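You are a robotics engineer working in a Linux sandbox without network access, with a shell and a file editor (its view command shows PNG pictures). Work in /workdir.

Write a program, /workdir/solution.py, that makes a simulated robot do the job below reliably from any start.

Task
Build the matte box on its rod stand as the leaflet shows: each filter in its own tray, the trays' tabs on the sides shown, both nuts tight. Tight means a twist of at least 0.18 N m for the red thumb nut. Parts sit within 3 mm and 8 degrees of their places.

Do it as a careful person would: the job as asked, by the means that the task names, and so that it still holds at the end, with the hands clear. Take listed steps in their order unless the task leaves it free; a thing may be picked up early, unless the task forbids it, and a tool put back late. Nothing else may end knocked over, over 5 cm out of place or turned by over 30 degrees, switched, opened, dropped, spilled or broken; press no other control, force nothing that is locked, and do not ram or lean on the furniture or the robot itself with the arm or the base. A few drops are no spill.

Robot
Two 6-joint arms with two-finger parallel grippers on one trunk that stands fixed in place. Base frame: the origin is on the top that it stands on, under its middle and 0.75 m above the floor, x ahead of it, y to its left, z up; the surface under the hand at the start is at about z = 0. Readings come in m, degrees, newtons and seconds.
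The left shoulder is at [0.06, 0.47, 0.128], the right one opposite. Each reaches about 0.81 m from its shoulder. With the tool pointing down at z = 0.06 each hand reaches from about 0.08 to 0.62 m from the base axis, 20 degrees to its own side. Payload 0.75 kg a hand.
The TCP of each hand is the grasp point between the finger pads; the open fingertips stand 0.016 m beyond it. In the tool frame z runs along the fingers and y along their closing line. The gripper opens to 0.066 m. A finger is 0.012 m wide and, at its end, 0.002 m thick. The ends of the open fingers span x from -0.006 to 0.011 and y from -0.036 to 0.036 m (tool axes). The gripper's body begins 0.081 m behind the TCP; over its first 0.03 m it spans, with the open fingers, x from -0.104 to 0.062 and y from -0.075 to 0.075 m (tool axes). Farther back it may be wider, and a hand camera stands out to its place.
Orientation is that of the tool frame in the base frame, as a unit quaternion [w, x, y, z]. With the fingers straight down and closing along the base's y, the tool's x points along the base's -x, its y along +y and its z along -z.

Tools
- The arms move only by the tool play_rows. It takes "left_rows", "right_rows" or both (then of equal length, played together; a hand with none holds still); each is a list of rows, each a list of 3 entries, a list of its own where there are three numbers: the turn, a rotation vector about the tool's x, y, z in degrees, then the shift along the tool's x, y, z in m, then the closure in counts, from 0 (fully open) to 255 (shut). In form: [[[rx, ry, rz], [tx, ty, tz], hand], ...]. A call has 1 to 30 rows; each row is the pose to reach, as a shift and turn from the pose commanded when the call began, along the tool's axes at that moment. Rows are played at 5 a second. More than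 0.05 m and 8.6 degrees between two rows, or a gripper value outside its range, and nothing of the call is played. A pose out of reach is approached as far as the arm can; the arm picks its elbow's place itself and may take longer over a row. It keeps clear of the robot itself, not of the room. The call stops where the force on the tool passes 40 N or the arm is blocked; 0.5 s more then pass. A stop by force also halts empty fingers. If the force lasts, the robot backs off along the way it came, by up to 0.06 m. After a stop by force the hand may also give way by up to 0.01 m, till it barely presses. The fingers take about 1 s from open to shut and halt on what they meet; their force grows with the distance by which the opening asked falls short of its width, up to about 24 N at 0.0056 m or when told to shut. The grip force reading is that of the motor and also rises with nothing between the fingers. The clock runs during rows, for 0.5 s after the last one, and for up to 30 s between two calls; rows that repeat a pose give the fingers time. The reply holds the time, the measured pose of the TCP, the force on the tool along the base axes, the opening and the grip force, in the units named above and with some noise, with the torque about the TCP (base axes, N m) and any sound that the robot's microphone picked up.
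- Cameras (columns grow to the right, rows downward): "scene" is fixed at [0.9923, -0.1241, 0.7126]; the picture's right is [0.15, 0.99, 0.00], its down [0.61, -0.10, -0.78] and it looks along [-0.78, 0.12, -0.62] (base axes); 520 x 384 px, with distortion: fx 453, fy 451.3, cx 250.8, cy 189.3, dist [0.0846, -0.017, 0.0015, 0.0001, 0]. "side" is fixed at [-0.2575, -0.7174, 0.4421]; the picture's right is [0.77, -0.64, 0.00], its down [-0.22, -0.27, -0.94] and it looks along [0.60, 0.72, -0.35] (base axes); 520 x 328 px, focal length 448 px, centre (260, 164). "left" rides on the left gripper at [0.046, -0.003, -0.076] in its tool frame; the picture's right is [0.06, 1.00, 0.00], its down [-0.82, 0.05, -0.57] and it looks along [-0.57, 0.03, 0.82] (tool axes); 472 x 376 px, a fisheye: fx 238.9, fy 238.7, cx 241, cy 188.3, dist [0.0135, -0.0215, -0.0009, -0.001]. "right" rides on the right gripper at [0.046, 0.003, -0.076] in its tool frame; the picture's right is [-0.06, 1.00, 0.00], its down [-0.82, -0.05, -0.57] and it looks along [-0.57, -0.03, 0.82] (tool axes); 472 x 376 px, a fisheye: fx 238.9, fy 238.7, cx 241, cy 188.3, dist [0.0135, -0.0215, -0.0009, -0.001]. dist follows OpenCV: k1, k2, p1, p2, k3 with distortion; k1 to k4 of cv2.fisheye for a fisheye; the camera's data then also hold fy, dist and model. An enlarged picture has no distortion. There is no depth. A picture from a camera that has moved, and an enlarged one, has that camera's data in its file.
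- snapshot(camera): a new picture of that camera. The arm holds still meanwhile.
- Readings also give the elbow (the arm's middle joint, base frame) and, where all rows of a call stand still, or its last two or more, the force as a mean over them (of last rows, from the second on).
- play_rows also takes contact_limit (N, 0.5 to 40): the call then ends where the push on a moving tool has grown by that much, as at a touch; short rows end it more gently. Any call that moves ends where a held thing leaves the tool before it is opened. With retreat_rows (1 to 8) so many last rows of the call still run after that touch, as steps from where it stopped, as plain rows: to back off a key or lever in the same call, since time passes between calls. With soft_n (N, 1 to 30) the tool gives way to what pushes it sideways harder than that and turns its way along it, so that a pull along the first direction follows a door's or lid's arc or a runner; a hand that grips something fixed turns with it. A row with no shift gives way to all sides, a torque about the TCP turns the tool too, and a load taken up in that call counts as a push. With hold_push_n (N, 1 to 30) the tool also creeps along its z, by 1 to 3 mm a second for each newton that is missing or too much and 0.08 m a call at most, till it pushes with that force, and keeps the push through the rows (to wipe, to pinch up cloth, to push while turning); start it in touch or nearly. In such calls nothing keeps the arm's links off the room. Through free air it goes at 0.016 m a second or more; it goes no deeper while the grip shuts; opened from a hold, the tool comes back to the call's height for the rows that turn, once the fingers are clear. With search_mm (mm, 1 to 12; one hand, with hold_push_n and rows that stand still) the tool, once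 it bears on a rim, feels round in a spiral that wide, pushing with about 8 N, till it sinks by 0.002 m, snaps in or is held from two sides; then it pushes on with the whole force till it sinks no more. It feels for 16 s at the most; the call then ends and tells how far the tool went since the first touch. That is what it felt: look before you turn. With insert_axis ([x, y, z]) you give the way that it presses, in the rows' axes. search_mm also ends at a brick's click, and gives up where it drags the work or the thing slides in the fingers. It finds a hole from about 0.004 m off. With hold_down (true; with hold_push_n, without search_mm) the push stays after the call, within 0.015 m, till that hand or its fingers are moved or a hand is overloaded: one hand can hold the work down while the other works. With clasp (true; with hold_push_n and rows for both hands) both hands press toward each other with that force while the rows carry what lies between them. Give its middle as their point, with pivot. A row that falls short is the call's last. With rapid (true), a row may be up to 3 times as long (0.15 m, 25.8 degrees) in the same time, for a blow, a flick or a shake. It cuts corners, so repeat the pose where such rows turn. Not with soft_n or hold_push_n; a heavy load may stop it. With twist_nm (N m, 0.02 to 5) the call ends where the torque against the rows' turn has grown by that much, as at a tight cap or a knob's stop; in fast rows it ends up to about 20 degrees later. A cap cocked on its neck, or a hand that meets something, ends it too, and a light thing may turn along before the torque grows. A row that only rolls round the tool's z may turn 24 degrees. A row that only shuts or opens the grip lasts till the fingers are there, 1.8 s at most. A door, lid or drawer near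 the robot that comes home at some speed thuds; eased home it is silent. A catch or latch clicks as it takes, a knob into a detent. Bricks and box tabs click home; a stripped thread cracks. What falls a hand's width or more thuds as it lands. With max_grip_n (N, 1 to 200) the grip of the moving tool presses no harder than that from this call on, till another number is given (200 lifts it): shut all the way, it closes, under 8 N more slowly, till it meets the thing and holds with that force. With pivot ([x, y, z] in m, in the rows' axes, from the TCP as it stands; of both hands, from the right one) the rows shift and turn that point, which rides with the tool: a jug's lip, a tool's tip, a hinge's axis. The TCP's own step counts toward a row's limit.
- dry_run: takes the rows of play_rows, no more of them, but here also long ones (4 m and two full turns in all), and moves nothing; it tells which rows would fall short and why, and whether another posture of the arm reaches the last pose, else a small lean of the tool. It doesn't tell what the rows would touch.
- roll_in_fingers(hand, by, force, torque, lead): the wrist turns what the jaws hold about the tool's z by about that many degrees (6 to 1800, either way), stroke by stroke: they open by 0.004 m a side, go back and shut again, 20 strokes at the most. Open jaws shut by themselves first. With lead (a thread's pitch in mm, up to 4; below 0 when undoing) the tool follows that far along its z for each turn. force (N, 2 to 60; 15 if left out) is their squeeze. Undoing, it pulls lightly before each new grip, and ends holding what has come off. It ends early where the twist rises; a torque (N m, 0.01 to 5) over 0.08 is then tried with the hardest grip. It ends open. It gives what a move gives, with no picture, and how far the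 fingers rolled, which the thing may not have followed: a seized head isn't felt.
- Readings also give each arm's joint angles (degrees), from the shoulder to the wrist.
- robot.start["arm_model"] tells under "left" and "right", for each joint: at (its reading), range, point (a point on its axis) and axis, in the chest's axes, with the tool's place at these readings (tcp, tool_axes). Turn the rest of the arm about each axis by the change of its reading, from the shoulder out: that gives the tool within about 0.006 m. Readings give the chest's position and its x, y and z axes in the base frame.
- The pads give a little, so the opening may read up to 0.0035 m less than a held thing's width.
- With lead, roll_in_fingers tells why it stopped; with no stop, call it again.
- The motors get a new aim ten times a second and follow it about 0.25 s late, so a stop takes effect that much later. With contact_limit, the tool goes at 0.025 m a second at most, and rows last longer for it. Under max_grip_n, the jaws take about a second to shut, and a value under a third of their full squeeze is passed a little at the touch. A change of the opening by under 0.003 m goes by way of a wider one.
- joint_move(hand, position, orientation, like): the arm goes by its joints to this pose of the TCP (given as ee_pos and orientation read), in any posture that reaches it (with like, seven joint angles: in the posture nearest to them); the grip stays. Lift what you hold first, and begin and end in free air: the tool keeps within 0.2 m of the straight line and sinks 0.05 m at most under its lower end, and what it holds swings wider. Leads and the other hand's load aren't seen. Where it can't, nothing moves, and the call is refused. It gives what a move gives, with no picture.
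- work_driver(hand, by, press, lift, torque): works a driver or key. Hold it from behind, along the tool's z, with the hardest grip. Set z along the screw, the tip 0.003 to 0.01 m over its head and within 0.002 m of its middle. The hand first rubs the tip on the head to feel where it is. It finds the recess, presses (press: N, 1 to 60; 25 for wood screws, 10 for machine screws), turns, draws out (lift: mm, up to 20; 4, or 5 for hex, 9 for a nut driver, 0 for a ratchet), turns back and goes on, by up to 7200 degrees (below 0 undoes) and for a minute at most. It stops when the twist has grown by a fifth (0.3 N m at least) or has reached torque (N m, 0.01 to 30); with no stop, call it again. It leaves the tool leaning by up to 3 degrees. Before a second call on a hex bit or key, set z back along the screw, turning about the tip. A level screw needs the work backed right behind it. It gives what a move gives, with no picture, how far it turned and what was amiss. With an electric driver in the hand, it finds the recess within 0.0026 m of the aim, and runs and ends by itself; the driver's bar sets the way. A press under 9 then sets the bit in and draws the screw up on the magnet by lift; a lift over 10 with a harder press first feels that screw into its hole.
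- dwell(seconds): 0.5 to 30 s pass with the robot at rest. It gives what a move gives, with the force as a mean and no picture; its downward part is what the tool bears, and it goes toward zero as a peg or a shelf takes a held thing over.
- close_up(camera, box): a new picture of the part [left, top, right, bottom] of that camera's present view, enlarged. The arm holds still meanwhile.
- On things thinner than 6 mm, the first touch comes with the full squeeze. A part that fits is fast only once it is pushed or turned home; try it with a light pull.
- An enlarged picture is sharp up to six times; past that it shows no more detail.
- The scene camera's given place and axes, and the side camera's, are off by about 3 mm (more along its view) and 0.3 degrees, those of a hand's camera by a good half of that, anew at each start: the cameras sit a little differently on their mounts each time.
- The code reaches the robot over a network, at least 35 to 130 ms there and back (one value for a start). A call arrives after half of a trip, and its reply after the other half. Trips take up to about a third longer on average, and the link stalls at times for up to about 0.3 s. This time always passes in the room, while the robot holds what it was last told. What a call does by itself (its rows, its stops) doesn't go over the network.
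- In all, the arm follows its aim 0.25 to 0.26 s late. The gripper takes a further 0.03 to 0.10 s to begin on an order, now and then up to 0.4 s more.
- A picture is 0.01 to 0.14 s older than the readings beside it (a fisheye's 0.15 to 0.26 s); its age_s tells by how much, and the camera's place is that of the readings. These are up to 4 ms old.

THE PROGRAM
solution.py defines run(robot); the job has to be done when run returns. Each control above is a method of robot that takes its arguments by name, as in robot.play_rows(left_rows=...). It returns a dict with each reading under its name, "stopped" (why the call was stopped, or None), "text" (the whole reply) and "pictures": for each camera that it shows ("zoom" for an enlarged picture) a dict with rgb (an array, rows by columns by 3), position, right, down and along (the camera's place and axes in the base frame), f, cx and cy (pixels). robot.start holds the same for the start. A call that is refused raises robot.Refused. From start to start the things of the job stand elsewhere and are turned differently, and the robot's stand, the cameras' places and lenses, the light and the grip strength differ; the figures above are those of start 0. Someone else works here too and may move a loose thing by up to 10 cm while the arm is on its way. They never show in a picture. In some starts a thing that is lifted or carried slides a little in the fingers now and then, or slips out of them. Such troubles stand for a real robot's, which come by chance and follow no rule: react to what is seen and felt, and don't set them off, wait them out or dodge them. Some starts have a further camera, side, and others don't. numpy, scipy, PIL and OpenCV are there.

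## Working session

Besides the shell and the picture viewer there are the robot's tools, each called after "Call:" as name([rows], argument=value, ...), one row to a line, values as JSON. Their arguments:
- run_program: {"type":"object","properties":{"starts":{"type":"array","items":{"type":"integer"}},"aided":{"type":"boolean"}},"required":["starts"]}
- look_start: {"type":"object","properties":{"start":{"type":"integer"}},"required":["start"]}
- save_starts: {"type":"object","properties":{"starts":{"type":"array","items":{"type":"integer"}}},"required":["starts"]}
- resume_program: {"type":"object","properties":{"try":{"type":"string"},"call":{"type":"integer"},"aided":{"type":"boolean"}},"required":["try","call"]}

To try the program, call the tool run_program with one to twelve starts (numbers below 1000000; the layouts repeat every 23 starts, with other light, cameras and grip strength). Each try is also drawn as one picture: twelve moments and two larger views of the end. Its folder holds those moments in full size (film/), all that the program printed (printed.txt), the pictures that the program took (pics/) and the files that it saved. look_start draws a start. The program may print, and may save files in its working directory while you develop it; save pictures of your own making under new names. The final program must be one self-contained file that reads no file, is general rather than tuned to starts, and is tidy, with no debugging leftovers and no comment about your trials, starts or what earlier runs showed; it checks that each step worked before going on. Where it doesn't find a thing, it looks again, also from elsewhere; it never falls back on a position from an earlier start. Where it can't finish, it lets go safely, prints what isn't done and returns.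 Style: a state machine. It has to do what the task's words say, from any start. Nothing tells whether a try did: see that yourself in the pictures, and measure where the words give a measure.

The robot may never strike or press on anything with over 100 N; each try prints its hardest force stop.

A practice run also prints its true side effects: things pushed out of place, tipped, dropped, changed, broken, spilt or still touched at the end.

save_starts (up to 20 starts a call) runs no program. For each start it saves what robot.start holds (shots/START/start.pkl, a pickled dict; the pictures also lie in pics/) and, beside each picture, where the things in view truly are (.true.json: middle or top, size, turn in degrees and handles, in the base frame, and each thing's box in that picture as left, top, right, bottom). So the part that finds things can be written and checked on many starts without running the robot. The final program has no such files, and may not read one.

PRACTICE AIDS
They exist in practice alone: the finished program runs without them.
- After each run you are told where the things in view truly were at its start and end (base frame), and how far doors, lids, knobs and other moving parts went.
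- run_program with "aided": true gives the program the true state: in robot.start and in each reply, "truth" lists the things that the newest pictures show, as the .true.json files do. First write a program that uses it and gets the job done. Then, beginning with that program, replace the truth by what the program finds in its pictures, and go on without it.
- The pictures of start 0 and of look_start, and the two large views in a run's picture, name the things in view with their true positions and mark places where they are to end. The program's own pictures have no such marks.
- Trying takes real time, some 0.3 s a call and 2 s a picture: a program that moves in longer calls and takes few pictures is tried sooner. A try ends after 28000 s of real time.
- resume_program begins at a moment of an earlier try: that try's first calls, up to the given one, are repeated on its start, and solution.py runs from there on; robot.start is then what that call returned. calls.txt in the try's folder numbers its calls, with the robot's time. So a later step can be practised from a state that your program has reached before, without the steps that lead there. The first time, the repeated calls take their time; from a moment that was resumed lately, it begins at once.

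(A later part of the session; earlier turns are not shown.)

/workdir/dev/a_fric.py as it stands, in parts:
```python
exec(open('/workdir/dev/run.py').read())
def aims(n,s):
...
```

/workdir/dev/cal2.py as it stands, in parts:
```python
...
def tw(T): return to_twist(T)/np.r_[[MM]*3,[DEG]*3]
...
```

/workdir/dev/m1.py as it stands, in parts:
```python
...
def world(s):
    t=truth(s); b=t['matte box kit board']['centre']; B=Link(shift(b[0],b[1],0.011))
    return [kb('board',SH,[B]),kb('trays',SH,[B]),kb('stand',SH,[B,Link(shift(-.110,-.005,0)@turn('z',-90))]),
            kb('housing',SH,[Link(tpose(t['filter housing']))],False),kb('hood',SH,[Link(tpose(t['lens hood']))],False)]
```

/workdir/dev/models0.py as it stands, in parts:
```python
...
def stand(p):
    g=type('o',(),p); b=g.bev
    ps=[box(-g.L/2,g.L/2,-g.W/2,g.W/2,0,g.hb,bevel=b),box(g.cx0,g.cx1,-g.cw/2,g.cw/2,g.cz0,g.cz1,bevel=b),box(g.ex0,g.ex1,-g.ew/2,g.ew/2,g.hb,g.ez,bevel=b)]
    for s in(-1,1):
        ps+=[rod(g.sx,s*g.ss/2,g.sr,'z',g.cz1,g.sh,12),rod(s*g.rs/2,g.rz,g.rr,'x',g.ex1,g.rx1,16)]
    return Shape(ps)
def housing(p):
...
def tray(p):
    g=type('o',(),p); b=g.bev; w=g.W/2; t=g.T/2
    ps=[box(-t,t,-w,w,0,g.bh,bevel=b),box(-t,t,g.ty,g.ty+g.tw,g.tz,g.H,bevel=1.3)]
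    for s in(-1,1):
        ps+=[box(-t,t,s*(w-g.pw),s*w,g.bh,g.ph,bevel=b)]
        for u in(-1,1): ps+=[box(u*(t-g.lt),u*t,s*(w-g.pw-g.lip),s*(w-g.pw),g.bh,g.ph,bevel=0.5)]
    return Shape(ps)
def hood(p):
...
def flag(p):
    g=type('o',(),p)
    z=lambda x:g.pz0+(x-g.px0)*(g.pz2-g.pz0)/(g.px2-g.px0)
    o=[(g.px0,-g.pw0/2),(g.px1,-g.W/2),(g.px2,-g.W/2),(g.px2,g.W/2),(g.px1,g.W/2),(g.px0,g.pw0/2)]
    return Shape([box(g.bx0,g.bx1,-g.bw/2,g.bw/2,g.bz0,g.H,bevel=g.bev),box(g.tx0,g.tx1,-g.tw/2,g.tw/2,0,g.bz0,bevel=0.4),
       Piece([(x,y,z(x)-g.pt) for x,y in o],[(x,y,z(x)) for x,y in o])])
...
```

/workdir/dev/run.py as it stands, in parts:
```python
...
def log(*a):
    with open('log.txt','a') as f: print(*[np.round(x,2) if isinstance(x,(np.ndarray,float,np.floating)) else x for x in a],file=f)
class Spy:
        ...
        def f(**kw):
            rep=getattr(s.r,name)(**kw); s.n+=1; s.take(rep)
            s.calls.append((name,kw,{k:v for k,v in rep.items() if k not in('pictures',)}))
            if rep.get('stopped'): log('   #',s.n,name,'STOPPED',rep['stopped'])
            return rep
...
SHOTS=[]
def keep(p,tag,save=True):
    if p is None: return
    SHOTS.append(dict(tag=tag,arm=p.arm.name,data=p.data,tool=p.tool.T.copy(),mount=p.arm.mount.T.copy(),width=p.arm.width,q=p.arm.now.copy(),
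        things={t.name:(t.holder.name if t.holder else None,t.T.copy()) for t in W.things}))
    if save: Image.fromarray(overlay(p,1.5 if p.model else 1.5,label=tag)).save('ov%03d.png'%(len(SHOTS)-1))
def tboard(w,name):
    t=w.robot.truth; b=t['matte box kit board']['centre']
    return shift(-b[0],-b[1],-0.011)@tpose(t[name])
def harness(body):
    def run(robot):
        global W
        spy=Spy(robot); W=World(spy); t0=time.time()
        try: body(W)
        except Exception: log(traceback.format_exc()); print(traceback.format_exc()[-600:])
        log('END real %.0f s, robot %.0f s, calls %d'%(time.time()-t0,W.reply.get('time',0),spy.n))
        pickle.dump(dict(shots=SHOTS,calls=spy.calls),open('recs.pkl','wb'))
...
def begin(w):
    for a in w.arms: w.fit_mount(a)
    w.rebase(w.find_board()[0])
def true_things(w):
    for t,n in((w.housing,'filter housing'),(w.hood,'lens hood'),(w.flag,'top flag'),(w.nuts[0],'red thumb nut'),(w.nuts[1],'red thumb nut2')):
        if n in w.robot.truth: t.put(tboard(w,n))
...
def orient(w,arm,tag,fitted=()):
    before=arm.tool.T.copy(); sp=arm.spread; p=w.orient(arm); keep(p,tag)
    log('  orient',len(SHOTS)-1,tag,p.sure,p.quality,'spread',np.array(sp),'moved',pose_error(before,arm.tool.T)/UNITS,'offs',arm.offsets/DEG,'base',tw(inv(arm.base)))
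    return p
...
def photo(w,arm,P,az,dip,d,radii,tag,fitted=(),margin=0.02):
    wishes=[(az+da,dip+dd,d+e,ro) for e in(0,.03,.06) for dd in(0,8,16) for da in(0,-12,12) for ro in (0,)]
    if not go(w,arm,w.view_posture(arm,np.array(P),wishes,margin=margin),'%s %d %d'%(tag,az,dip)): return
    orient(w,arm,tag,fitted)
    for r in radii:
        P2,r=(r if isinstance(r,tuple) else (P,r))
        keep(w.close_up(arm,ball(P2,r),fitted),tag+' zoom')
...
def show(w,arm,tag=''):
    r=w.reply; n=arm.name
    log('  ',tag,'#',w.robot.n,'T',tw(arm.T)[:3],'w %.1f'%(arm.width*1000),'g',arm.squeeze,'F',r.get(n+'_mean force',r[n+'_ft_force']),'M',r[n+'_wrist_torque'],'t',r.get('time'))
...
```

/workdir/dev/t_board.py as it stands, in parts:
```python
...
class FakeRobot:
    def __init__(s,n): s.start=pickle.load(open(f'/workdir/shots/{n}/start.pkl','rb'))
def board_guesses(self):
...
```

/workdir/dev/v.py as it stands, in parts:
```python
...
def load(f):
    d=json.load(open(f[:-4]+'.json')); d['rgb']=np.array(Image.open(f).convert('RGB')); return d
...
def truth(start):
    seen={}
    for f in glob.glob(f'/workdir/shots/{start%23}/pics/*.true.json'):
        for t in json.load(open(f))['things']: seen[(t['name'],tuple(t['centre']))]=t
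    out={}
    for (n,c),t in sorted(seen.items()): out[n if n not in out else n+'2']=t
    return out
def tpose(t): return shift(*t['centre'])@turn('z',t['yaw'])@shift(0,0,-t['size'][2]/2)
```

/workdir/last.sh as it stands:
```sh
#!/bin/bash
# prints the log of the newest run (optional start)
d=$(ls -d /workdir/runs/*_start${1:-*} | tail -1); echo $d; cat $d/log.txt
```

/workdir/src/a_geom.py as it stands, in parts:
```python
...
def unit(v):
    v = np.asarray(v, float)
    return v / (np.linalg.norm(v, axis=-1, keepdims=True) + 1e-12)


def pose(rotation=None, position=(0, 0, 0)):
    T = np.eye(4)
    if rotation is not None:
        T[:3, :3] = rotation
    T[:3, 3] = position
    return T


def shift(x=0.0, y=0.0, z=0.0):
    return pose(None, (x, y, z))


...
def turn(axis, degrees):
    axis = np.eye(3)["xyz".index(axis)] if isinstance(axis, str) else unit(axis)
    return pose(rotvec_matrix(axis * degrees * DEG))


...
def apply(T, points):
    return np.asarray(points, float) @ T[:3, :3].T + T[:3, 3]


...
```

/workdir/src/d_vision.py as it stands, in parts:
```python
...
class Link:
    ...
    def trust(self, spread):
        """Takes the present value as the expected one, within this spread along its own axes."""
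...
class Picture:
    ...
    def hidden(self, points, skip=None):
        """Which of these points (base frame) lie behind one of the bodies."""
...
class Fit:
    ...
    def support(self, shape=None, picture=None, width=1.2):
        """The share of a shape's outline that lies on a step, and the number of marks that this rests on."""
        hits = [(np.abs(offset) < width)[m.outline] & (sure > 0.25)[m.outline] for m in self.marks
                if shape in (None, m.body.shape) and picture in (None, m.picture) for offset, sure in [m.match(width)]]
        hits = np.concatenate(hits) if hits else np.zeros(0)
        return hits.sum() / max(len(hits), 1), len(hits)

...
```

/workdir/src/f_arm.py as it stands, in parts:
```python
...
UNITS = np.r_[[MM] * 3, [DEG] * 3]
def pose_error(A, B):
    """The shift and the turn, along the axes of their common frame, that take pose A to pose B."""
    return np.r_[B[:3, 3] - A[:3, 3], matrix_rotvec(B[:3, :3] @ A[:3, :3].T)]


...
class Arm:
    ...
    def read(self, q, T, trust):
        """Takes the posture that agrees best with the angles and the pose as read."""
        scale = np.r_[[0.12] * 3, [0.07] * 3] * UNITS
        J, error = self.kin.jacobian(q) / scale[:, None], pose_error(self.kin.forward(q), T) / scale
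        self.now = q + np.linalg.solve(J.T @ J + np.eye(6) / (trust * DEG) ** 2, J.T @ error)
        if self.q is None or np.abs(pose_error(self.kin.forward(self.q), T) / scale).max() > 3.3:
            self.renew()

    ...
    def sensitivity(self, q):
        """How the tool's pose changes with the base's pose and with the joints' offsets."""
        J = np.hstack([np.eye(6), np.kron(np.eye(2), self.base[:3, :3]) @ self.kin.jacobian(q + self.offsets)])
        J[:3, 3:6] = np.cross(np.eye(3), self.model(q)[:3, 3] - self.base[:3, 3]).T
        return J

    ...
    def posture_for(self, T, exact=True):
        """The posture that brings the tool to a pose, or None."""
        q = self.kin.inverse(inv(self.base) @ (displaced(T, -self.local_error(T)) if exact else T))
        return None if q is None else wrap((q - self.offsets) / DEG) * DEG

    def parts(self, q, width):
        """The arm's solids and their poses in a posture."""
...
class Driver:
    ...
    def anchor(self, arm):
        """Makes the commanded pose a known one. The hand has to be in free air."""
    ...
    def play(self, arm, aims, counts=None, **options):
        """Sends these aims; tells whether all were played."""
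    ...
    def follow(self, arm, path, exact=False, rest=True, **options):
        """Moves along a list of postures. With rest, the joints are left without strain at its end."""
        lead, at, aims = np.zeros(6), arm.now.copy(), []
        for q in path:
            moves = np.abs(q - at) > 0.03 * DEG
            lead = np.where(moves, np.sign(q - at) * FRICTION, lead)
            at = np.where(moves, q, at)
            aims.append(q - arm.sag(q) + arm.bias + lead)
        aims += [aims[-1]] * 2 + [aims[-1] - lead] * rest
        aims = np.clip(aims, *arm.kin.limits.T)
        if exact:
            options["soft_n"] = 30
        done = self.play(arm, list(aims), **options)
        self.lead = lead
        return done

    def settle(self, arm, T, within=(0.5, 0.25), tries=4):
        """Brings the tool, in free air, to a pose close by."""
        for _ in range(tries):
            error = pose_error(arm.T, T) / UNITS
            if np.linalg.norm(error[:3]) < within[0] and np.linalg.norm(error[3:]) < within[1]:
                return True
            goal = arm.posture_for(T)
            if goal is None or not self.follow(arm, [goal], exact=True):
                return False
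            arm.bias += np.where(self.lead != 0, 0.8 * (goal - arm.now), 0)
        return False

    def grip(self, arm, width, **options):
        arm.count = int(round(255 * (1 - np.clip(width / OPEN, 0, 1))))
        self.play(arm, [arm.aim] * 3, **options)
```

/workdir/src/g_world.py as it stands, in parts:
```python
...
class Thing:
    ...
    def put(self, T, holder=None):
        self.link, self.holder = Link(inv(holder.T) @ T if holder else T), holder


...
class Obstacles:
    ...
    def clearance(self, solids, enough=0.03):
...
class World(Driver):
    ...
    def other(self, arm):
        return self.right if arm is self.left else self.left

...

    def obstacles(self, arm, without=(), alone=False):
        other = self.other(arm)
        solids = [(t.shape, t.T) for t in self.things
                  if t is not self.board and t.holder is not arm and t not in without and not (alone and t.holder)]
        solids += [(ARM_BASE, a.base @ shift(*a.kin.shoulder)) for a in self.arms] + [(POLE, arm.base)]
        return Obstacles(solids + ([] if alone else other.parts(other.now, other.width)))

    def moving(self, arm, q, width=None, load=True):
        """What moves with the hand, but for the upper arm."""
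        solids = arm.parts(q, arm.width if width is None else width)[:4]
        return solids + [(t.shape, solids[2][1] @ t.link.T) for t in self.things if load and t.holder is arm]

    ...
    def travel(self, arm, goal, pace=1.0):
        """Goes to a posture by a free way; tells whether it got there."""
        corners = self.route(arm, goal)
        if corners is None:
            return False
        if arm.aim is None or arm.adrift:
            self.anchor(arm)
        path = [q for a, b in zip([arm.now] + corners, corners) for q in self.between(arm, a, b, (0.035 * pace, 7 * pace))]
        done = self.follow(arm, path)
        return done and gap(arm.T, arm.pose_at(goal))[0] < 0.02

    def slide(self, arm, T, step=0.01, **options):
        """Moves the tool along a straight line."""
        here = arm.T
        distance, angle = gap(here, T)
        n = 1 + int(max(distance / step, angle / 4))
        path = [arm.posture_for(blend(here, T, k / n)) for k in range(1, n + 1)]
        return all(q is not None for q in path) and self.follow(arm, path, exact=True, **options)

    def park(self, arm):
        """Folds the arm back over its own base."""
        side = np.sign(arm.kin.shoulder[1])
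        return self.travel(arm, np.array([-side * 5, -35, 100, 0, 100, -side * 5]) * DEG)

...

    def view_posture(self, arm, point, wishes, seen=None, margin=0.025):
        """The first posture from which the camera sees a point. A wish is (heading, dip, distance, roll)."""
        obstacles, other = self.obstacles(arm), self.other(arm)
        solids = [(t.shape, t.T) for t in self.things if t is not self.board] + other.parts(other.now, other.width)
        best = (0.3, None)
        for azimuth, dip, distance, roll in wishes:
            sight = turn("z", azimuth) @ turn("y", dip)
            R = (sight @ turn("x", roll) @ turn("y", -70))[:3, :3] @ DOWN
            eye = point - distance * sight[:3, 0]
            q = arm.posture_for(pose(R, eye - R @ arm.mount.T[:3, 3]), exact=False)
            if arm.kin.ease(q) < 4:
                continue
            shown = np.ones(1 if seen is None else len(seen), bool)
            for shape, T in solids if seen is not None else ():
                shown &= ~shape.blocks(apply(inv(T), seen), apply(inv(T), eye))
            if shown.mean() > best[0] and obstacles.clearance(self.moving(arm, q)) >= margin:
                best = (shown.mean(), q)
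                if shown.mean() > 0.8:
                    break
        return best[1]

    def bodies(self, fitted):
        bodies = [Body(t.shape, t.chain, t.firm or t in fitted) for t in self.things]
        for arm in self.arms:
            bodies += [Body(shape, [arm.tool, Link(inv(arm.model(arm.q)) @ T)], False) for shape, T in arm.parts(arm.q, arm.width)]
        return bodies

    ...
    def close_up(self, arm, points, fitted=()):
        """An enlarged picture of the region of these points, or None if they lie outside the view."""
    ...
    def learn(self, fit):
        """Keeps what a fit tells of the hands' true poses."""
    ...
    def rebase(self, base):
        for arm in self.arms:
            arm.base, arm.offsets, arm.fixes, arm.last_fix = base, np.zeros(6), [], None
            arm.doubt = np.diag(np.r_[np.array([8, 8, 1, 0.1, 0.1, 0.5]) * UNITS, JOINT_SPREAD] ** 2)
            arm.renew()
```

```bash
cd /workdir && python3 - <<'EOF'
s=open('/workdir/src/f_arm.py').read()
a=s.index('    def settle(self, arm'); b=s.index('    def grip(self')
s=s[:a]+'''    def run_up(self, arm, T, way, back):
        """A path that ends in a straight line to a pose, with each joint turning the given way."""
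        line = [arm.posture_for(shift(*(back * k / 3)) @ T) for k in (3, 2, 1, 0)]
        if any(q is None for q in line):
            return None
        return [line[0] - way * 0.5 * DEG] * 2 + line[:1] + line

    def correct(self, arm, error):
        """Shifts all later aims by what makes up for this error of the tool's pose."""
        J = arm.sensitivity(arm.now)[:, 6:] / UNITS[:, None]
        arm.bias += np.linalg.solve(J.T @ J + np.eye(6) / (4 * DEG) ** 2, J.T @ (error / UNITS))
        arm.bias = np.clip(arm.bias, -1.5 * DEG, 1.5 * DEG)

'''+s[b:]
s=s.replace('''        done = self.play(arm, list(aims), **options)
        self.lead = lead
        return done
''','''        return self.play(arm, list(aims), **options)
''')
open('/workdir/src/f_arm.py','w').write(s)
s=open('/workdir/src/g_world.py').read()
s=s.replace('''            self.anchor(arm)
        path =''','''            self.anchor(arm)
        arm.bias = np.zeros(6)
        path =''')
s=s.replace('''    def view_posture(self, arm, point, wishes, seen=None, margin=0.025):''','''    def view_posture(self, arm, point, wishes, seen=None, margin=0.025, avoid=()):''')
s=s.replace('''        obstacles, other = self.obstacles(arm), self.other(arm)
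        solids = [(t.shape, t.T) for t in self.things if t is not self.board] + other''','''        obstacles, other = self.obstacles(arm, more=avoid), self.other(arm)
        solids = [(t.shape, t.T) for t in self.things if t is not self.board] + other''')
s=s.replace('def obstacles(self, arm, without=(), alone=False):','def obstacles(self, arm, without=(), alone=False, more=()):')
s=s.replace('return Obstacles(solids + ([] if alone','return Obstacles(solids + list(more) + ([] if alone')
open('/workdir/src/g_world.py','w').write(s)
EOF
cat > src/h_plan.py <<'EOF'

# ---------------------------------------------------------------- grips, and choosing among them

PINCH = np.array([4.2, 0.0, 13.0]) * MM
BACK_OFF = 0.04


class Grip:
    """A way to hold a thing (mm, degrees). Leaning above zero puts the camera under the wrist."""

    def __init__(self, point, closing, leaning, thickness, opening, cost=0.0):
        y = unit(closing)
        z = turn(y, -leaning)[:3, :3] @ -UP
        R = np.c_[np.cross(y, z), y, z]
        self.T = pose(R, np.array(point) * MM - R @ PINCH)
        self.thickness, self.opening, self.leaning, self.cost = thickness * MM, opening * MM, leaning, cost

    def solids(self, T, width=None):
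        T, width = T @ self.T, self.opening if width is None else width
        return [(FINGERS[s], T @ shift(0, s * width / 2, 0)) for s in SIDES] + [(HAND, T)]


def both_ways(point, axis, leanings, thickness, opening, cost=0.0, best=0):
    return [Grip(point, s * np.eye(3)["xy".index(axis)], a, thickness, opening, cost + 0.08 * abs(a - best))
            for s in SIDES for a in leanings]


LEANINGS = (0, 12, -12, 24, -24, 36, -36, 48, -48)
GRIPS = {
    HOUSING: both_ways((11, 0, 98), "x", LEANINGS, 4.7, 34),
    TRAY: both_ways((0, 64.5, 117), "y", LEANINGS + (58, -58), 27, 46, best=-30),
    FILTER: both_ways((0, 0, 92), "x", LEANINGS, 4, 24),
    HOOD: both_ways((1.9, 0, 112), "x", LEANINGS, 19, 42) + both_ways((1.9, 0, 112), "y", LEANINGS, 44, 64, 2),
    FLAG: both_ways((-37, 0, 31), "y", LEANINGS, 40, 60) + both_ways((-37, 0, 32), "x", LEANINGS, 16, 32, 2),
    NUT: [Grip((0, 0, 9), turn("z", a)[:3, 0], leaning, 26, opening, 0.08 * abs(leaning - 25) + (opening < 40))
          for a in range(0, 360, 15) for leaning in (0, 25, 40, 55) for opening in (46, 36)],
}
CORNER_GRIPS = [Grip((0, s * 36, 88), (u, 0, 0), s * u * a, 4, 24) for s in SIDES for u in SIDES for a in (45, 60, 75)]


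class Stop:
    """A pose at which an arm takes a thing up or puts it down, and how far it rises straight from there."""

    def __init__(self, world, arm, thing, T, rise, up=UP):
        self.arm, self.T, self.top = arm, T, shift(*(up * rise)) @ T
        self.obstacles, self.known = world.obstacles(arm, [thing], alone=True), {}

    def postures(self, grip):
        poses = [self.T @ grip.T, self.T @ grip.T @ shift(0, 0, -BACK_OFF), self.top @ grip.T]
        return [self.arm.posture_for(T, exact=False) for T in poses]

    def ease(self, grip):
        postures = self.postures(grip)
        ease = min(self.arm.kin.ease(q) for q in postures)
        return ease if ease < 0 or np.ptp(postures, axis=0).max() < 60 * DEG else -90.0

    def room(self, grip):
        if grip not in self.known:
            self.known[grip] = min(self.obstacles.clearance(self.arm.parts(q, grip.opening)[:4], 0.008)
                                   for q in self.postures(grip))
        return self.known[grip]


def best_grip(grips, stops, beat=-np.inf):
    """The grip that suits all these stops best, and its merit; None if none has more merit than asked."""
    hopes = []
    for grip in grips:
        ease = 15.0
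        for stop in stops:
            ease = min(ease, stop.ease(grip)) if ease > 2 else ease
        if ease > 2:
            hopes.append((ease - grip.cost, grip))
    best = None
    for hope, grip in sorted(hopes, key=lambda item: -item[0]):
        if hope <= beat:
            break
        room = 0.008
        for stop in stops:
            room = min(room, stop.room(grip)) if room > MM else room
        merit = hope - 1.5 * max(0.0, 5 - room / MM)
        if room > MM and merit > beat:
            best, beat = grip, merit
    return best, beat
EOF
cat > dev/sim.py <<'EOF'
exec(open('/workdir/dev/run.py').read())
class FakeRobot:
    def __init__(s,n): s.start=pickle.load(open(f'/workdir/shots/{n}/start.pkl','rb'))
def fake(n,cls=None):
    w=(cls or World)(FakeRobot(n)); t=truth(n); b=t['matte box kit board']['centre']; B=shift(b[0],b[1],0.011)
    w.rebase(inv(B)); w.B=B
    for th,nm in((w.housing,'filter housing'),(w.hood,'lens hood'),(w.flag,'top flag'),(w.nuts[0],'red thumb nut'),(w.nuts[1],'red thumb nut2')):
        if nm in t: th.put(inv(B)@tpose(t[nm]))
    return w
EOF
cat > dev/t_plan.py <<'EOF'
exec(open('/workdir/dev/sim.py').read())
def d(g): return '--' if g[0] is None else '%s%+d:%4.1f'%('xy'[int(abs(g[0].T[1,1])>.7)],g[0].leaning,g[1])
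for n in range(23):
    w=fake(n); L,R=w.arms; t0=time.time(); out=[]
    if n==0: print(L.kin.limits/DEG, R.kin.limits/DEG)
    hs=w.stand.T@shift(-.0183,0,.042)
    best=(-99,None)
    for yaw in(90,-90):
      for x in (0.016,):
        rest=w.stand.T@shift(x+.0035,0,.042)@turn('z',yaw)
        a=best_grip(GRIPS[HOUSING],[Stop(w,L,w.housing,w.housing.T,.04),Stop(w,L,w.housing,rest,.03)]); b=best_grip(GRIPS[HOUSING],[Stop(w,R,w.housing,rest,.03),Stop(w,R,w.housing,hs,.03)])
        if min(a[1],b[1])>best[0]: best=(min(a[1],b[1]),d(a),d(b))
    out.append('H %s'%(best[1:],)); w.housing.put(hs)
    for tray,f,x,yaw in((w.blue,w.grey,.019,0),(w.yellow,w.orange,.0329,180)):
        seat=hs@shift(x,0,.006)@turn('z',yaw)
        out.append('T '+d(best_grip(GRIPS[TRAY],[Stop(w,R,tray,tray.T,.03),Stop(w,R,tray,seat,.11)]))); tray.put(seat)
        fs=hs@shift(x,0,.0114)
        out.append('Fl '+d(best_grip(CORNER_GRIPS,[Stop(w,L,f,f.T,.03)]))+' Fr '+d(best_grip(GRIPS[FILTER],[Stop(w,R,f,shift(0,0,.009)@fs,.102)]))); f.put(fs)
    seat=hs@shift(.07395,0,.006)
    out.append('D '+d(best_grip(GRIPS[HOOD],[Stop(w,R,w.hood,w.hood.T,.04),Stop(w,R,w.hood,seat,.11)]))); w.hood.put(seat)
    seat=seat@shift(.0389,0,.105)
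    out.append('G '+d(best_grip(GRIPS[FLAG],[Stop(w,R,w.flag,shift(0,0,.012)@w.flag.T,.04),Stop(w,R,w.flag,seat,.03)])))
    print(n,np.round(w.B[:2,3]*1000),' | '.join(out),'%.1fs'%(time.time()-t0))
EOF
python3 dev/t_plan.py
```

```text
[[-175.  175.]
 [-104.   70.]
 [   2.  178.]
 [-175.  175.]
 [-105.  126.]
 [-175.  175.]] [[-175.  175.]
 [-104.   70.]
 [   2.  178.]
 [-175.  175.]
 [-105.  126.]
 [-175.  175.]]
0 [405. -70.] H ('x+36:12.1', 'x+0:15.0') | T y-24:12.8 | Fl x+45:15.0 Fr x-12:10.2 | T y-36:13.3 | Fl x+45:15.0 Fr -- | D x+0:15.0 | G y+0:15.0 0.2s
1 [405. -70.] H ('x-36:12.1', 'x+0:15.0') | T y-24:12.8 | Fl x+45:15.0 Fr x-12:10.2 | T y-36:13.3 | Fl x+45:15.0 Fr -- | D x+0:15.0 | G y+0:15.0 0.2s
2 [ 455. -120.] H ('x-48:10.6', 'x+0:15.0') | T y-24:14.5 | Fl x+45:15.0 Fr x+0:11.3 | T y-24:14.5 | Fl x+45:15.0 Fr -- | D x+0:15.0 | G y+0:15.0 0.1s
3 [355. -20.] H ('x-12:14.0', 'x+0:15.0') | T y-36:10.1 | Fl x+45:15.0 Fr x-24: 7.8 | T y-48: 8.6 | Fl x+45:15.0 Fr -- | D x+0:14.8 | G y+0:15.0 0.2s
4 [ 455. -120.] H ('x+48: 0.5', 'x+0:15.0') | T y-24:14.5 | Fl x+45:15.0 Fr x+0:11.2 | T y-24:14.5 | Fl x+45:15.0 Fr -- | D x+0:15.0 | G y+0:15.0 0.1s
5 [355. -70.] H ('x-24:13.1', 'x+0:15.0') | T y-24:14.5 | Fl x+45:15.0 Fr x+0:12.6 | T y+36: 9.7 | Fl x+45:15.0 Fr -- | D x+0:15.0 | G y+0:15.0 0.2s
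6 [405. -70.] H ('x-36:12.1', 'x+0:15.0') | T y-24:12.8 | Fl x+45:15.0 Fr x-12:10.2 | T y-36:13.3 | Fl x+45:15.0 Fr -- | D x+0:15.0 | G y+0:15.0 0.2s
7 [355. -20.] H ('x-12:14.0', 'x+0:15.0') | T y-36:10.1 | Fl x+45:15.0 Fr x-24: 7.9 | T y-48: 8.6 | Fl x+45:15.0 Fr -- | D x+0:14.8 | G y+0:15.0 0.2s
8 [ 455. -120.] H ('x+48: 5.6', 'x+0:15.0') | T y-24:14.5 | Fl x+45:15.0 Fr x+0:11.3 | T y-24:14.5 | Fl x+45:15.0 Fr -- | D x+0:15.0 | G y+0:15.0 0.2s
9 [ 455. -120.] H ('x-48: 9.6', 'x+0:15.0') | T y-24:14.5 | Fl x+45:15.0 Fr x+0:11.3 | T y-24:14.5 | Fl x+45:15.0 Fr -- | D x+0:15.0 | G y+0:15.0 0.2s
10 [405. -70.] H ('x+36:12.1', 'x+0:15.0') | T y-24:12.8 | Fl x+45:15.0 Fr x-12:10.2 | T y-36:13.3 | Fl x+45:15.0 Fr -- | D x+0:15.0 | G y+0:15.0 0.2s
11 [405. -70.] H ('x+36:12.1', 'x+0:15.0') | T y-24:12.8 | Fl x+45:15.0 Fr x-12:10.2 | T y-36:13.3 | Fl x+45:15.0 Fr -- | D x+0:15.0 | G y+0:15.0 0.2s
12 [355. -70.] H ('x-24:13.1', 'x+0:15.0') | T y-24:14.5 | Fl x+45:15.0 Fr x+0:12.6 | T y+36: 9.7 | Fl x+45:15.0 Fr -- | D x+0:15.0 | G y+0:15.0 0.2s
13 [405. -70.] H ('x+36:10.1', 'x+0:15.0') | T y-24:12.8 | Fl x+45:15.0 Fr x-12:10.2 | T y-36:13.3 | Fl x+45:15.0 Fr -- | D x+0:15.0 | G y+0:15.0 0.2s
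14 [ 455. -120.] H ('x-48:10.7', 'x+0:15.0') | T y-24:14.5 | Fl x+45:15.0 Fr x+0:11.3 | T y-24:14.5 | Fl x+45:15.0 Fr -- | D x+0:15.0 | G y+0:15.0 0.2s
15 [405. -70.] H ('x+36:12.1', 'x+0:15.0') | T y-24:12.8 | Fl x+45:15.0 Fr x-12:10.2 | T y-36:13.3 | Fl x+45:15.0 Fr -- | D x+0:15.0 | G y+0:15.0 0.2s
16 [455. -70.] H ('x-36:10.7', 'x+0:14.7') | T y-36:10.1 | Fl x+45:15.0 Fr x-24: 8.1 | T y-36:14.5 | Fl x+45:15.0 Fr -- | D x+12:14.0 | G y+0:15.0 0.2s
17 [405. -70.] H ('x-36:12.1', 'x+0:15.0') | T y-24:12.7 | Fl x+45:15.0 Fr x-12:10.2 | T y-36:13.3 | Fl x+45:15.0 Fr -- | D x+0:15.0 | G y+0:15.0 0.2s
18 [405. -70.] H ('x+36:12.1', 'x+0:15.0') | T y-24:12.7 | Fl x+45:15.0 Fr x-12:10.2 | T y-36:13.3 | Fl x+45:15.0 Fr -- | D x+0:15.0 | G y+0:15.0 0.2s
19 [405. -70.] H ('x-36:12.1', 'x+0:15.0') | T y-24:12.8 | Fl x+45:15.0 Fr x-12:10.2 | T y-36:13.3 | Fl x+45:15.0 Fr -- | D x+0:15.0 | G y+0:15.0 0.2s
20 [355. -70.] H ('x-24:13.1', 'x+0:15.0') | T y-24:14.5 | Fl x+45:15.0 Fr x+0:12.6 | T y+36: 9.7 | Fl x+45:15.0 Fr -- | D x+0:15.0 | G y+0:15.0 0.2s
21 [405. -70.] H ('x+36: 7.6', 'x+0:15.0') | T y-24:12.8 | Fl x+45:15.0 Fr x-12:10.2 | T y-36:13.3 | Fl x+45:15.0 Fr -- | D x+0:15.0 | G y+0:15.0 0.2s
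22 [355. -70.] H ('x-24:13.1', 'x+0:15.0') | T y-24:14.5 | Fl x+45:15.0 Fr x+0:12.6 | T y+36: 9.7 | Fl x+45:15.0 Fr -- | D x+0:15.0 | G y+0:15.0 0.2s
```

```bash
cd /workdir && python3 - <<'EOF'
s=open('/workdir/src/h_plan.py').read()
s=s.replace('''    def __init__(self, world, arm, thing, T, rise, up=UP):
        self.arm, self.T, self.top = arm, T, shift(*(up * rise)) @ T
''','''    def __init__(self, world, arm, thing, T, rise, letting_go=False):
        self.arm, self.T, self.top, self.letting_go = arm, T, shift(0, 0, rise) @ T, letting_go
''')
s=s.replace('''            self.known[grip] = min(self.obstacles.clearance(self.arm.parts(q, grip.opening)[:4], 0.008)
                                   for q in self.postures(grip))''','''            width = grip.release if self.letting_go else grip.opening
            self.known[grip] = min(self.obstacles.clearance(self.arm.parts(q, width)[:4], 0.008) for q in self.postures(grip))''')
s=s.replace('''leaning, cost

''','''leaning, cost
        self.release = self.thickness + 9 * MM

''',1)
open('/workdir/src/h_plan.py','w').write(s)
EOF
cat > src/i_skills.py <<'EOF'

# ---------------------------------------------------------------- skills: taking, carrying and fitting

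class Setback(Exception):
    """A step did not work out."""


def require(condition, what):
    if not condition:
        raise Setback(what)


def around(point, radius):
    return np.asarray(point) + radius * np.vstack([np.eye(3), -np.eye(3)])


def note(*words):
    pass


class Seat:
    """Where a part belongs on its host: the pose there (mm), the height at which it meets its guides, the points of
    it that meet them first, the play there, and the height at which it is let go."""

    def __init__(self, thing, host, place, entry, mates, play, drop=0, degrees=0):
        self.thing, self.host, self.local = thing, host, shift(*np.array(place) * MM) @ turn("z", degrees)
        self.entry, self.mates, self.play, self.drop = entry * MM, np.array(mates) * MM, np.array(play) * MM, drop * MM

    @property
    def T(self):
        return self.host.T @ self.local

    def above(self, height):
        return self.T @ shift(0, 0, height)

    def offset(self, height=0.0):
        """How far the mating points are from where they should be at this height, along the part's axes."""
        return apply(inv(self.above(height)) @ self.thing.T, self.mates) - self.mates


class Hands(World):
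    IN_HAND = ((2.5, 2.5, 2.5), (3, 3, 3))

    def go(self, arm, goal):
        require(goal is not None and self.travel(arm, goal), f"the {arm.name} arm found no way")
        self.check_hold(arm)

    def held(self, arm):
        return next((thing for thing in self.everything if thing.holder is arm), None)

    def holds(self, arm):
        return max(arm.grip.thickness - 4 * MM, 0.8 * MM) < arm.width < arm.grip.thickness + 4 * MM

    def check_hold(self, arm):
        thing = self.held(arm)
        if thing is not None and not self.holds(arm):
            thing.link = thing.holder = None
            raise Setback(f"the {thing.name} slipped out of the fingers")

    # ---- measuring

    def measure(self, arms, spreads, spots=None, radius=0.018):
        """Fits the hands and some things to wide pictures and to close-ups of spots on the first thing."""
        things = list(spreads)
        first = things[0]
        wide = [self.orient(arm) for arm in arms]
        for picture in wide:
            picture.bodies = self.bodies(things)
        for thing, spread in spreads.items():
            thing.link.trust(spread)
        Fit(wide, (6, 4, 2.5, 1.5), 5)
        close = []
        for picture in wide:
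            if spots is None:
                close.append(self.close_up(picture.arm, apply(first.T, first.shape.points), things))
            for spot in apply(first.T, spots) if spots is not None else ():
                if not picture.hidden(around(spot, 6 * MM)).all():
                    close.append(self.close_up(picture.arm, around(spot, radius), things))
        close = [picture for picture in close if picture is not None]
        fit = Fit(wide + close, (8, 5, 3, 1.5, 1), 7)
        fit.share, count = fit.support(first.shape, width=1.6)
        note("measure", first, fit, wide + close)
        if fit.share > 0.5 and count > 15:
            self.learn(fit)
        else:
            fit.share = 0.0
            for link in fit.columns:
                link.T = link.expected
        for thing in things:
            thing.link.trust(None)
        return fit.share > 0

    # ---- taking and leaving

    def reach(self, arm, T, back):
        """Comes straight to a pose from a short way off, with a correction on the way."""
        before = shift(*back) @ T
        require(self.slide(arm, before, rest=False), "the hand was stopped on its way in")
        error = pose_error(arm.T, before)
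        self.correct(arm, error)
        self.slide(arm, T, step=0.005)
        note("reach", error / UNITS, pose_error(arm.T, T) / UNITS)
        return gap(arm.T, T)[0] < 3.5 * MM

    def take(self, arm, thing, grip, spread):
        """Closes the hand on a thing. Tells whether the thing was where it was expected."""
        start = arm.posture_for(thing.T @ grip.T @ shift(0, 0, -BACK_OFF), exact=False)
        require(start is not None, f"the {thing.name} is out of reach")
        roomy = self.obstacles(arm).clearance(arm.parts(start, OPEN)[:2]) > 8 * MM
        self.grip(arm, OPEN if roomy else grip.opening)
        self.go(arm, start)
        if not self.measure([arm], {thing: spread}):
            return False
        self.grip(arm, grip.opening)
        T = thing.T @ grip.T
        self.slide(arm, T @ shift(0, 0, -BACK_OFF))
        if self.reach(arm, T, -0.022 * T[:3, 2]):
            arm.grip = grip
            self.grip(arm, 0.0)
            note("gripped", arm.width, pose_error(arm.T, T) / UNITS)
            if self.holds(arm):
                thing.put(thing.T, arm)
                thing.link.T[1, 3] -= (thing.link.T @ grip.T)[1, 3]
                thing.firm = False
                return True
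        self.withdraw(arm, grip.opening)
        raise Setback(f"the fingers missed the {thing.name}")

    def lift(self, arm, height):
        self.slide(arm, shift(0, 0, height) @ arm.T)
        self.check_hold(arm)

    def withdraw(self, arm, width):
        """Opens the fingers and draws the hand back along them."""
        thing = self.held(arm)
        if thing is not None:
            thing.put(thing.T)
        self.grip(arm, width)
        self.slide(arm, arm.T @ shift(0, 0, -BACK_OFF))

    def tool_for(self, thing, T):
        return T @ inv(thing.link.T)

    def set_down(self, thing, T):
        arm = thing.holder
        self.go(arm, arm.posture_for(self.tool_for(thing, shift(0, 0, 0.03) @ T), exact=False))
        self.measure([arm], {thing: self.IN_HAND})
        self.reach(arm, self.tool_for(thing, shift(0, 0, -1.5 * MM) @ T), 0.012 * UP)
        self.check_hold(arm)
        self.withdraw(arm, arm.grip.opening)

    # ---- fitting a part into its seat

    def watch(self, seat, arm):
        """Brings this arm's camera to where it sees the part meet its guides."""
        thing, worker = seat.thing, seat.thing.holder
        spots = apply(seat.above(seat.entry), seat.mates)
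        seen = np.vstack([around(spot, 5 * MM) for spot in spots])
        low = worker.posture_for(self.tool_for(thing, seat.above(seat.drop)), exact=False)
        side = np.sign(arm.kin.shoulder[1])
        wishes = [(-side * azimuth, dip, distance, 0) for distance in (0.17, 0.2, 0.24, 0.29, 0.35)
                  for azimuth, dip in ((55, 45), (70, 45), (40, 45), (55, 30), (85, 45), (70, 30), (40, 30), (90, 30), (110, 35))]
        goal = self.view_posture(arm, spots.mean(0), wishes, seen, avoid=[] if low is None else self.moving(worker, low))
        if goal is not None:
            self.grip(arm, OPEN)
        return goal is not None and self.travel(arm, goal)

    def fit_in(self, seat):
        """Lines the held part up over its guides and lowers it into them."""
        thing, arm = seat.thing, seat.thing.holder
        self.go(arm, arm.posture_for(self.tool_for(thing, seat.above(seat.entry + 0.022)), exact=False))
        eyes = [arm] + [self.other(arm)] * self.watch(seat, self.other(arm))
        slack = {} if seat.host is self.stand else {seat.host: (0.5, 0.4)}
        require(self.measure(eyes, {thing: self.IN_HAND, **slack}, seat.mates), f"the {thing.name} wasn't seen in the hand")

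        def tool(height, aside=(0, 0)):
            return self.tool_for(thing, seat.above(seat.entry + height) @ shift(*aside))

        way = np.where(arm.posture_for(tool(0)) >= arm.posture_for(tool(0.01)), 1, -1)
        back = 6 * MM * UP
        for attempt in range(4):
            for _ in range(2):
                self.follow(arm, self.run_up(arm, tool(2.5 * MM), way, back), exact=True)
                note("hover", seat.offset(seat.entry + 2.5 * MM).ravel() / MM, pose_error(arm.T, tool(2.5 * MM)) / UNITS)
                self.correct(arm, pose_error(arm.T, tool(2.5 * MM)))
            self.measure(eyes, {thing: (1, 1), **slack}, seat.mates)
            for _ in range(3):
                self.follow(arm, self.run_up(arm, tool(2.5 * MM), way, back), exact=True)
                error = pose_error(arm.T, tool(2.5 * MM))
                offset = seat.offset(seat.entry + 2.5 * MM)
                note("hover", offset.ravel() / MM, error / UNITS)
                if (np.abs(offset[:, :2]) < 0.6 * seat.play).all():
                    break
                self.correct(arm, error)
            self.follow(arm, [arm.posture_for(tool(h * MM)) for h in (1.5, 0.5, -0.5, -2, -4, -6)], exact=True, rest=False)
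            offset = seat.offset(seat.entry)
            note("pushed", offset.ravel() / MM)
            if offset[:, 2].max() < -2.5 * MM:
                break
        else:
            raise Setback(f"the {thing.name} didn't enter its guides")
        self.slide(arm, self.tool_for(thing, seat.above(seat.drop - 3 * MM * (seat.drop == 0))), step=0.008, rest=False)
        note("down", seat.offset().ravel() / MM)
EOF
cat >> dev/run.py <<'EOF'
def note(*a):
    if a[0]=='measure':
        _,first,fit,pics=a; k0=len(SHOTS)
        for p in pics: keep(p,first.name+(' zoom' if p.model is None else ''))
        log('  measure',first.name,'#%d'%W.robot.n,'pics %d-%d'%(k0,len(SHOTS)-1),[p.quality for p in pics if p.model],'share %.2f'%fit.share,'moved',tw(inv(first.link.expected)@first.link.T),'sd',fit.spread(first.link) if first.link in fit.columns else None)
    else: log('  ',a[0],'#%d'%W.robot.n,*a[1:])
def verdict(w,thing,name):
    t=w.robot.truth.get(name); 
    if t: log('TRUTH',name,tw(tboard(w,name))[[0,1,2,5]],'tilt',t['tilt'],'believed',tw(thing.T))
EOF
sed -i 's/W=World(spy)/W=globals().get("Builder",Hands)(spy)/' dev/run.py
cat > solution.py <<'EOF'
exec(open('/workdir/dev/run.py').read())
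def body(w):
    begin(w); true_things(w)
    L,R=w.arms
    S=np.array([-0.11,0.03,0.03])
    orient(w,L,'start'); orient(w,R,'start'); w.park(R)
    photo(w,L,S,-60,60,.3,[],'stand')
    H=w.housing
    seat=Seat(H,w.stand,(-18.3,0,42),19,[(-32,s*28,0) for s in SIDES],(0.7,0.7))
    best=(-99,)
    for yaw in(90,-90):
        rest=w.stand.T@shift(.0195,0,.042)@turn('z',yaw)
        g,m=best_grip(GRIPS[HOUSING],[Stop(w,L,H,H.T,.04),Stop(w,L,H,rest,.03,True)])
        if m>best[0]: best=(m,g,rest)
    m,g,rest=best; log('lean',g.leaning,m)
    log(w.take(L,H,g,((4,4,1),(.5,.5,3)))); w.lift(L,.04); show(w,L,'lifted')
    w.measure([L],{H:w.IN_HAND})
    w.set_down(H,rest); w.park(L)
    g,m=best_grip(GRIPS[HOUSING],[Stop(w,R,H,H.T,.03),Stop(w,R,H,seat.T,.03,True)]); log('lean',g.leaning,m)
    photo(w,R,S,60,60,.3,[],'stand'); verdict(w,H,'filter housing')
    log(w.take(R,H,g,((4,4,1),(.5,.5,3)))); w.lift(R,.04); show(w,R,'lifted')
    w.fit_in(seat); show(w,R,'down'); w.withdraw(R,g.release)
    w.measure([L],{H:(2,2)}); verdict(w,H,'filter housing')
run=harness(body)
EOF
python3 -c "exec(open('solution.py').read())"
```

```text
(no output)
```

Call:
run_program(starts=[0], aided=true)

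```text
start 0: the program ran to its end; ended at 85 s after 44 calls; force stops 0; side effects: matte housing is still touched; picture: runs/019_start0/film.png
truly, at the start (base frame, m): filter housing middle [0.484, 0.279, 0.064], turned -92.0 degrees; blue filter tray middle [0.256, 0.08, 0.076], turned -90.0 degrees; yellow filter tray middle [0.234, 0.138, 0.076], turned 90.0 degrees; grey square filter middle [0.245, 0.242, 0.061], turned -90.0 degrees; orange square filter middle [0.245, 0.192, 0.061], turned -90.0 degrees; lens hood middle [0.156, -0.339, 0.072], turned -105.0 degrees; top flag middle [0.415, -0.342, 0.035], turned -90.0 degrees; red thumb nut middle [0.385, -0.092, 0.018], turned -67.0 degrees; red thumb nut middle [0.169, -0.033, 0.018], turned 107.0 degrees; rod stand middle [0.295, -0.075, 0.042], turned -90.0 degrees; matte box kit board middle [0.405, -0.07, 0.024], turned -90.0 degrees; matte box leaflet middle [0.566, -0.07, 0.144], turned -90.0 degrees
truly, at the end (base frame, m): filter housing middle [0.297, -0.059, 0.145], turned -90.0 degrees; blue filter tray middle [0.256, 0.08, 0.076], turned -90.0 degrees; yellow filter tray middle [0.234, 0.138, 0.076], turned 90.0 degrees; grey square filter middle [0.245, 0.242, 0.061], turned -90.0 degrees; orange square filter middle [0.245, 0.192, 0.061], turned -90.0 degrees; lens hood middle [0.156, -0.339, 0.072], turned -105.0 degrees; top flag middle [0.415, -0.342, 0.035], turned -90.0 degrees; red thumb nut middle [0.385, -0.092, 0.018], turned -67.0 degrees; red thumb nut middle [0.169, -0.033, 0.018], turned 107.0 degrees; rod stand middle [0.295, -0.075, 0.042], turned -90.0 degrees; matte box kit board middle [0.405, -0.07, 0.024], turned -90.0 degrees; matte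 box leaflet middle [0.566, -0.07, 0.144], turned -90.0 degrees
Traceback (most recent call last):
  File "<string>", line 32, in run
  File "solution.py", line 22, in body
    w.fit_in(seat); show(w,R,'down'); w.withdraw(R,g.release)
    ~~~~~~~~^^^^^^
  File "/workdir/src/i_skills.py", line 172, in fit_in
    eyes = [arm] + [self.other(arm)] * self.watch(seat, self.other(arm))
                   ~~~~~~~~~~~~~~~~~~^~~~~~~~~~~~~~~~~~~~~~~~~~~~~~~~~~~
TypeError: can't multiply sequence by non-int of type 'numpy.bool'
```

```bash
cd /workdir && ./last.sh 0 | cut -c1-260
```

```text
/workdir/runs/019_start0
  orient 0 start True (0.75, 284) spread [20.58  4.14] moved [13.88 -3.96  0.58 -1.89  2.95 -0.15] offs [ 1.24 -0.05 -0.14 -2.82  0.18  0.04] base [400.71 -60.39  10.9    0.    -0.     1.5 ]
  orient 1 start True (0.85, 193) spread [22.78  4.17] moved [ 5.29 -0.44  2.98 -2.4   0.19 -4.61] offs [ 0.97  0.28 -0.83 -1.78  1.7   3.42] base [400.85 -64.67  10.26   0.02   0.02   2.27]
stand -60 60 left travel True dq [ 0.11 -0.13  0.02 -0.07  0.18  0.09] err [-0.29 -1.09 -0.85 -0.05 -0.07 -0.02] 3.8s
  orient 2 stand True (0.73, 290) spread [4.99 0.73] moved [-5.73 -2.08  3.5  -0.84 -2.7  -0.04] offs [-0.26  0.17 -0.56 -1.76 -0.63 -1.83] base [403.8  -66.6   10.32   0.09  -0.01   2.06]
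lean 36 12.12
  measure housing #13 pics 3-4 [(0.7, 40)] share 0.95 moved [-2.47 -8.1  -0.28 -0.2   0.68  1.32] sd [1.97 1.21 0.93 0.38 0.41 0.65]
   reach #17 [-1.01 -0.5   0.83  0.14 -0.36  0.01] [-1.25  1.37 -1.52  0.22  0.31  0.36]
   gripped #18 0.0 [-0.48  1.34 -1.2   0.37  0.05  0.12]
True
   lifted # 19 T [ 65.81 338.8  147.66] w 4.2 g 24.5 F [-0.4, 1.1, -4.0] M [-0.08, -0.02, -0.05] t 32.2
  measure housing #21 pics 5-6 [(0.9, 31)] share 0.85 moved [ 1.91  3.31  0.36  1.13 -1.1   0.17] sd [0.12 0.18 0.12 0.09 0.08 0.06]
  measure housing #24 pics 7-8 [(0.84, 58)] share 0.96 moved [-1.82  0.19 -7.56 -1.8   1.   -0.06] sd [0.11 0.15 0.1  0.08 0.08 0.05]
   reach #26 [ 1.15 -1.84  2.18 -0.51 -0.2   0.21] [-0.38  0.1  -1.27  0.12  0.02 -0.23]
lean 0 15.0
stand 60 60 right travel True dq [ 0.25  0.27 -0.53 -0.01  0.3   0.01] err [ 0.86 -1.98 -1.05  0.03 -0.01 -0.25] 3.0s
  orient 9 stand True (0.79, 238) spread [3.55 0.73] moved [ 1.5  -1.6  -0.5  -0.4   0.84  0.05] offs [ 0.59  0.13 -0.59 -1.54  1.94  3.78] base [401.9  -67.91  10.32   0.1   -0.01   1.56]
TRUTH filter housing [-107.  -24.   40. -180.] tilt 0 believed [-109.54  -24.8    41.79    0.03   -0.18 -179.77]
  measure housing #35 pics 10-11 [(0.84, 90)] share 0.99 moved [-1.88 -2.77  0.51 -0.19  0.03  0.08] sd [0.18 0.17 0.37 0.14 0.14 0.1 ]
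   reach #39 [-1.38 -0.03  0.94 -0.2   0.14 -0.16] [ 0.81  1.86 -0.83  0.23 -0.23  0.28]
   gripped #40 0.0 [ 0.77  1.71 -1.22  0.2  -0.21  0.28]
True
   lifted # 41 T [-120.41  -29.17  191.65] w 4.2 g 24.2 F [-0.5, -1.7, -4.1] M [-0.02, -0.12, 0.06] t 74.5
Traceback (most recent call last):
  File "<string>", line 32, in run
  File "solution.py", line 22, in body
    w.fit_in(seat); show(w,R,'down'); w.withdraw(R,g.release)
    ~~~~~~~~^^^^^^
  File "/workdir/src/i_skills.py", line 172, in fit_in
    eyes = [arm] + [self.other(arm)] * self.watch(seat, self.other(arm))
                   ~~~~~~~~~~~~~~~~~~^~~~~~~~~~~~~~~~~~~~~~~~~~~~~~~~~~~
TypeError: can't multiply sequence by non-int of type 'numpy.bool'

END real 117 s, robot 85 s, calls 44
```

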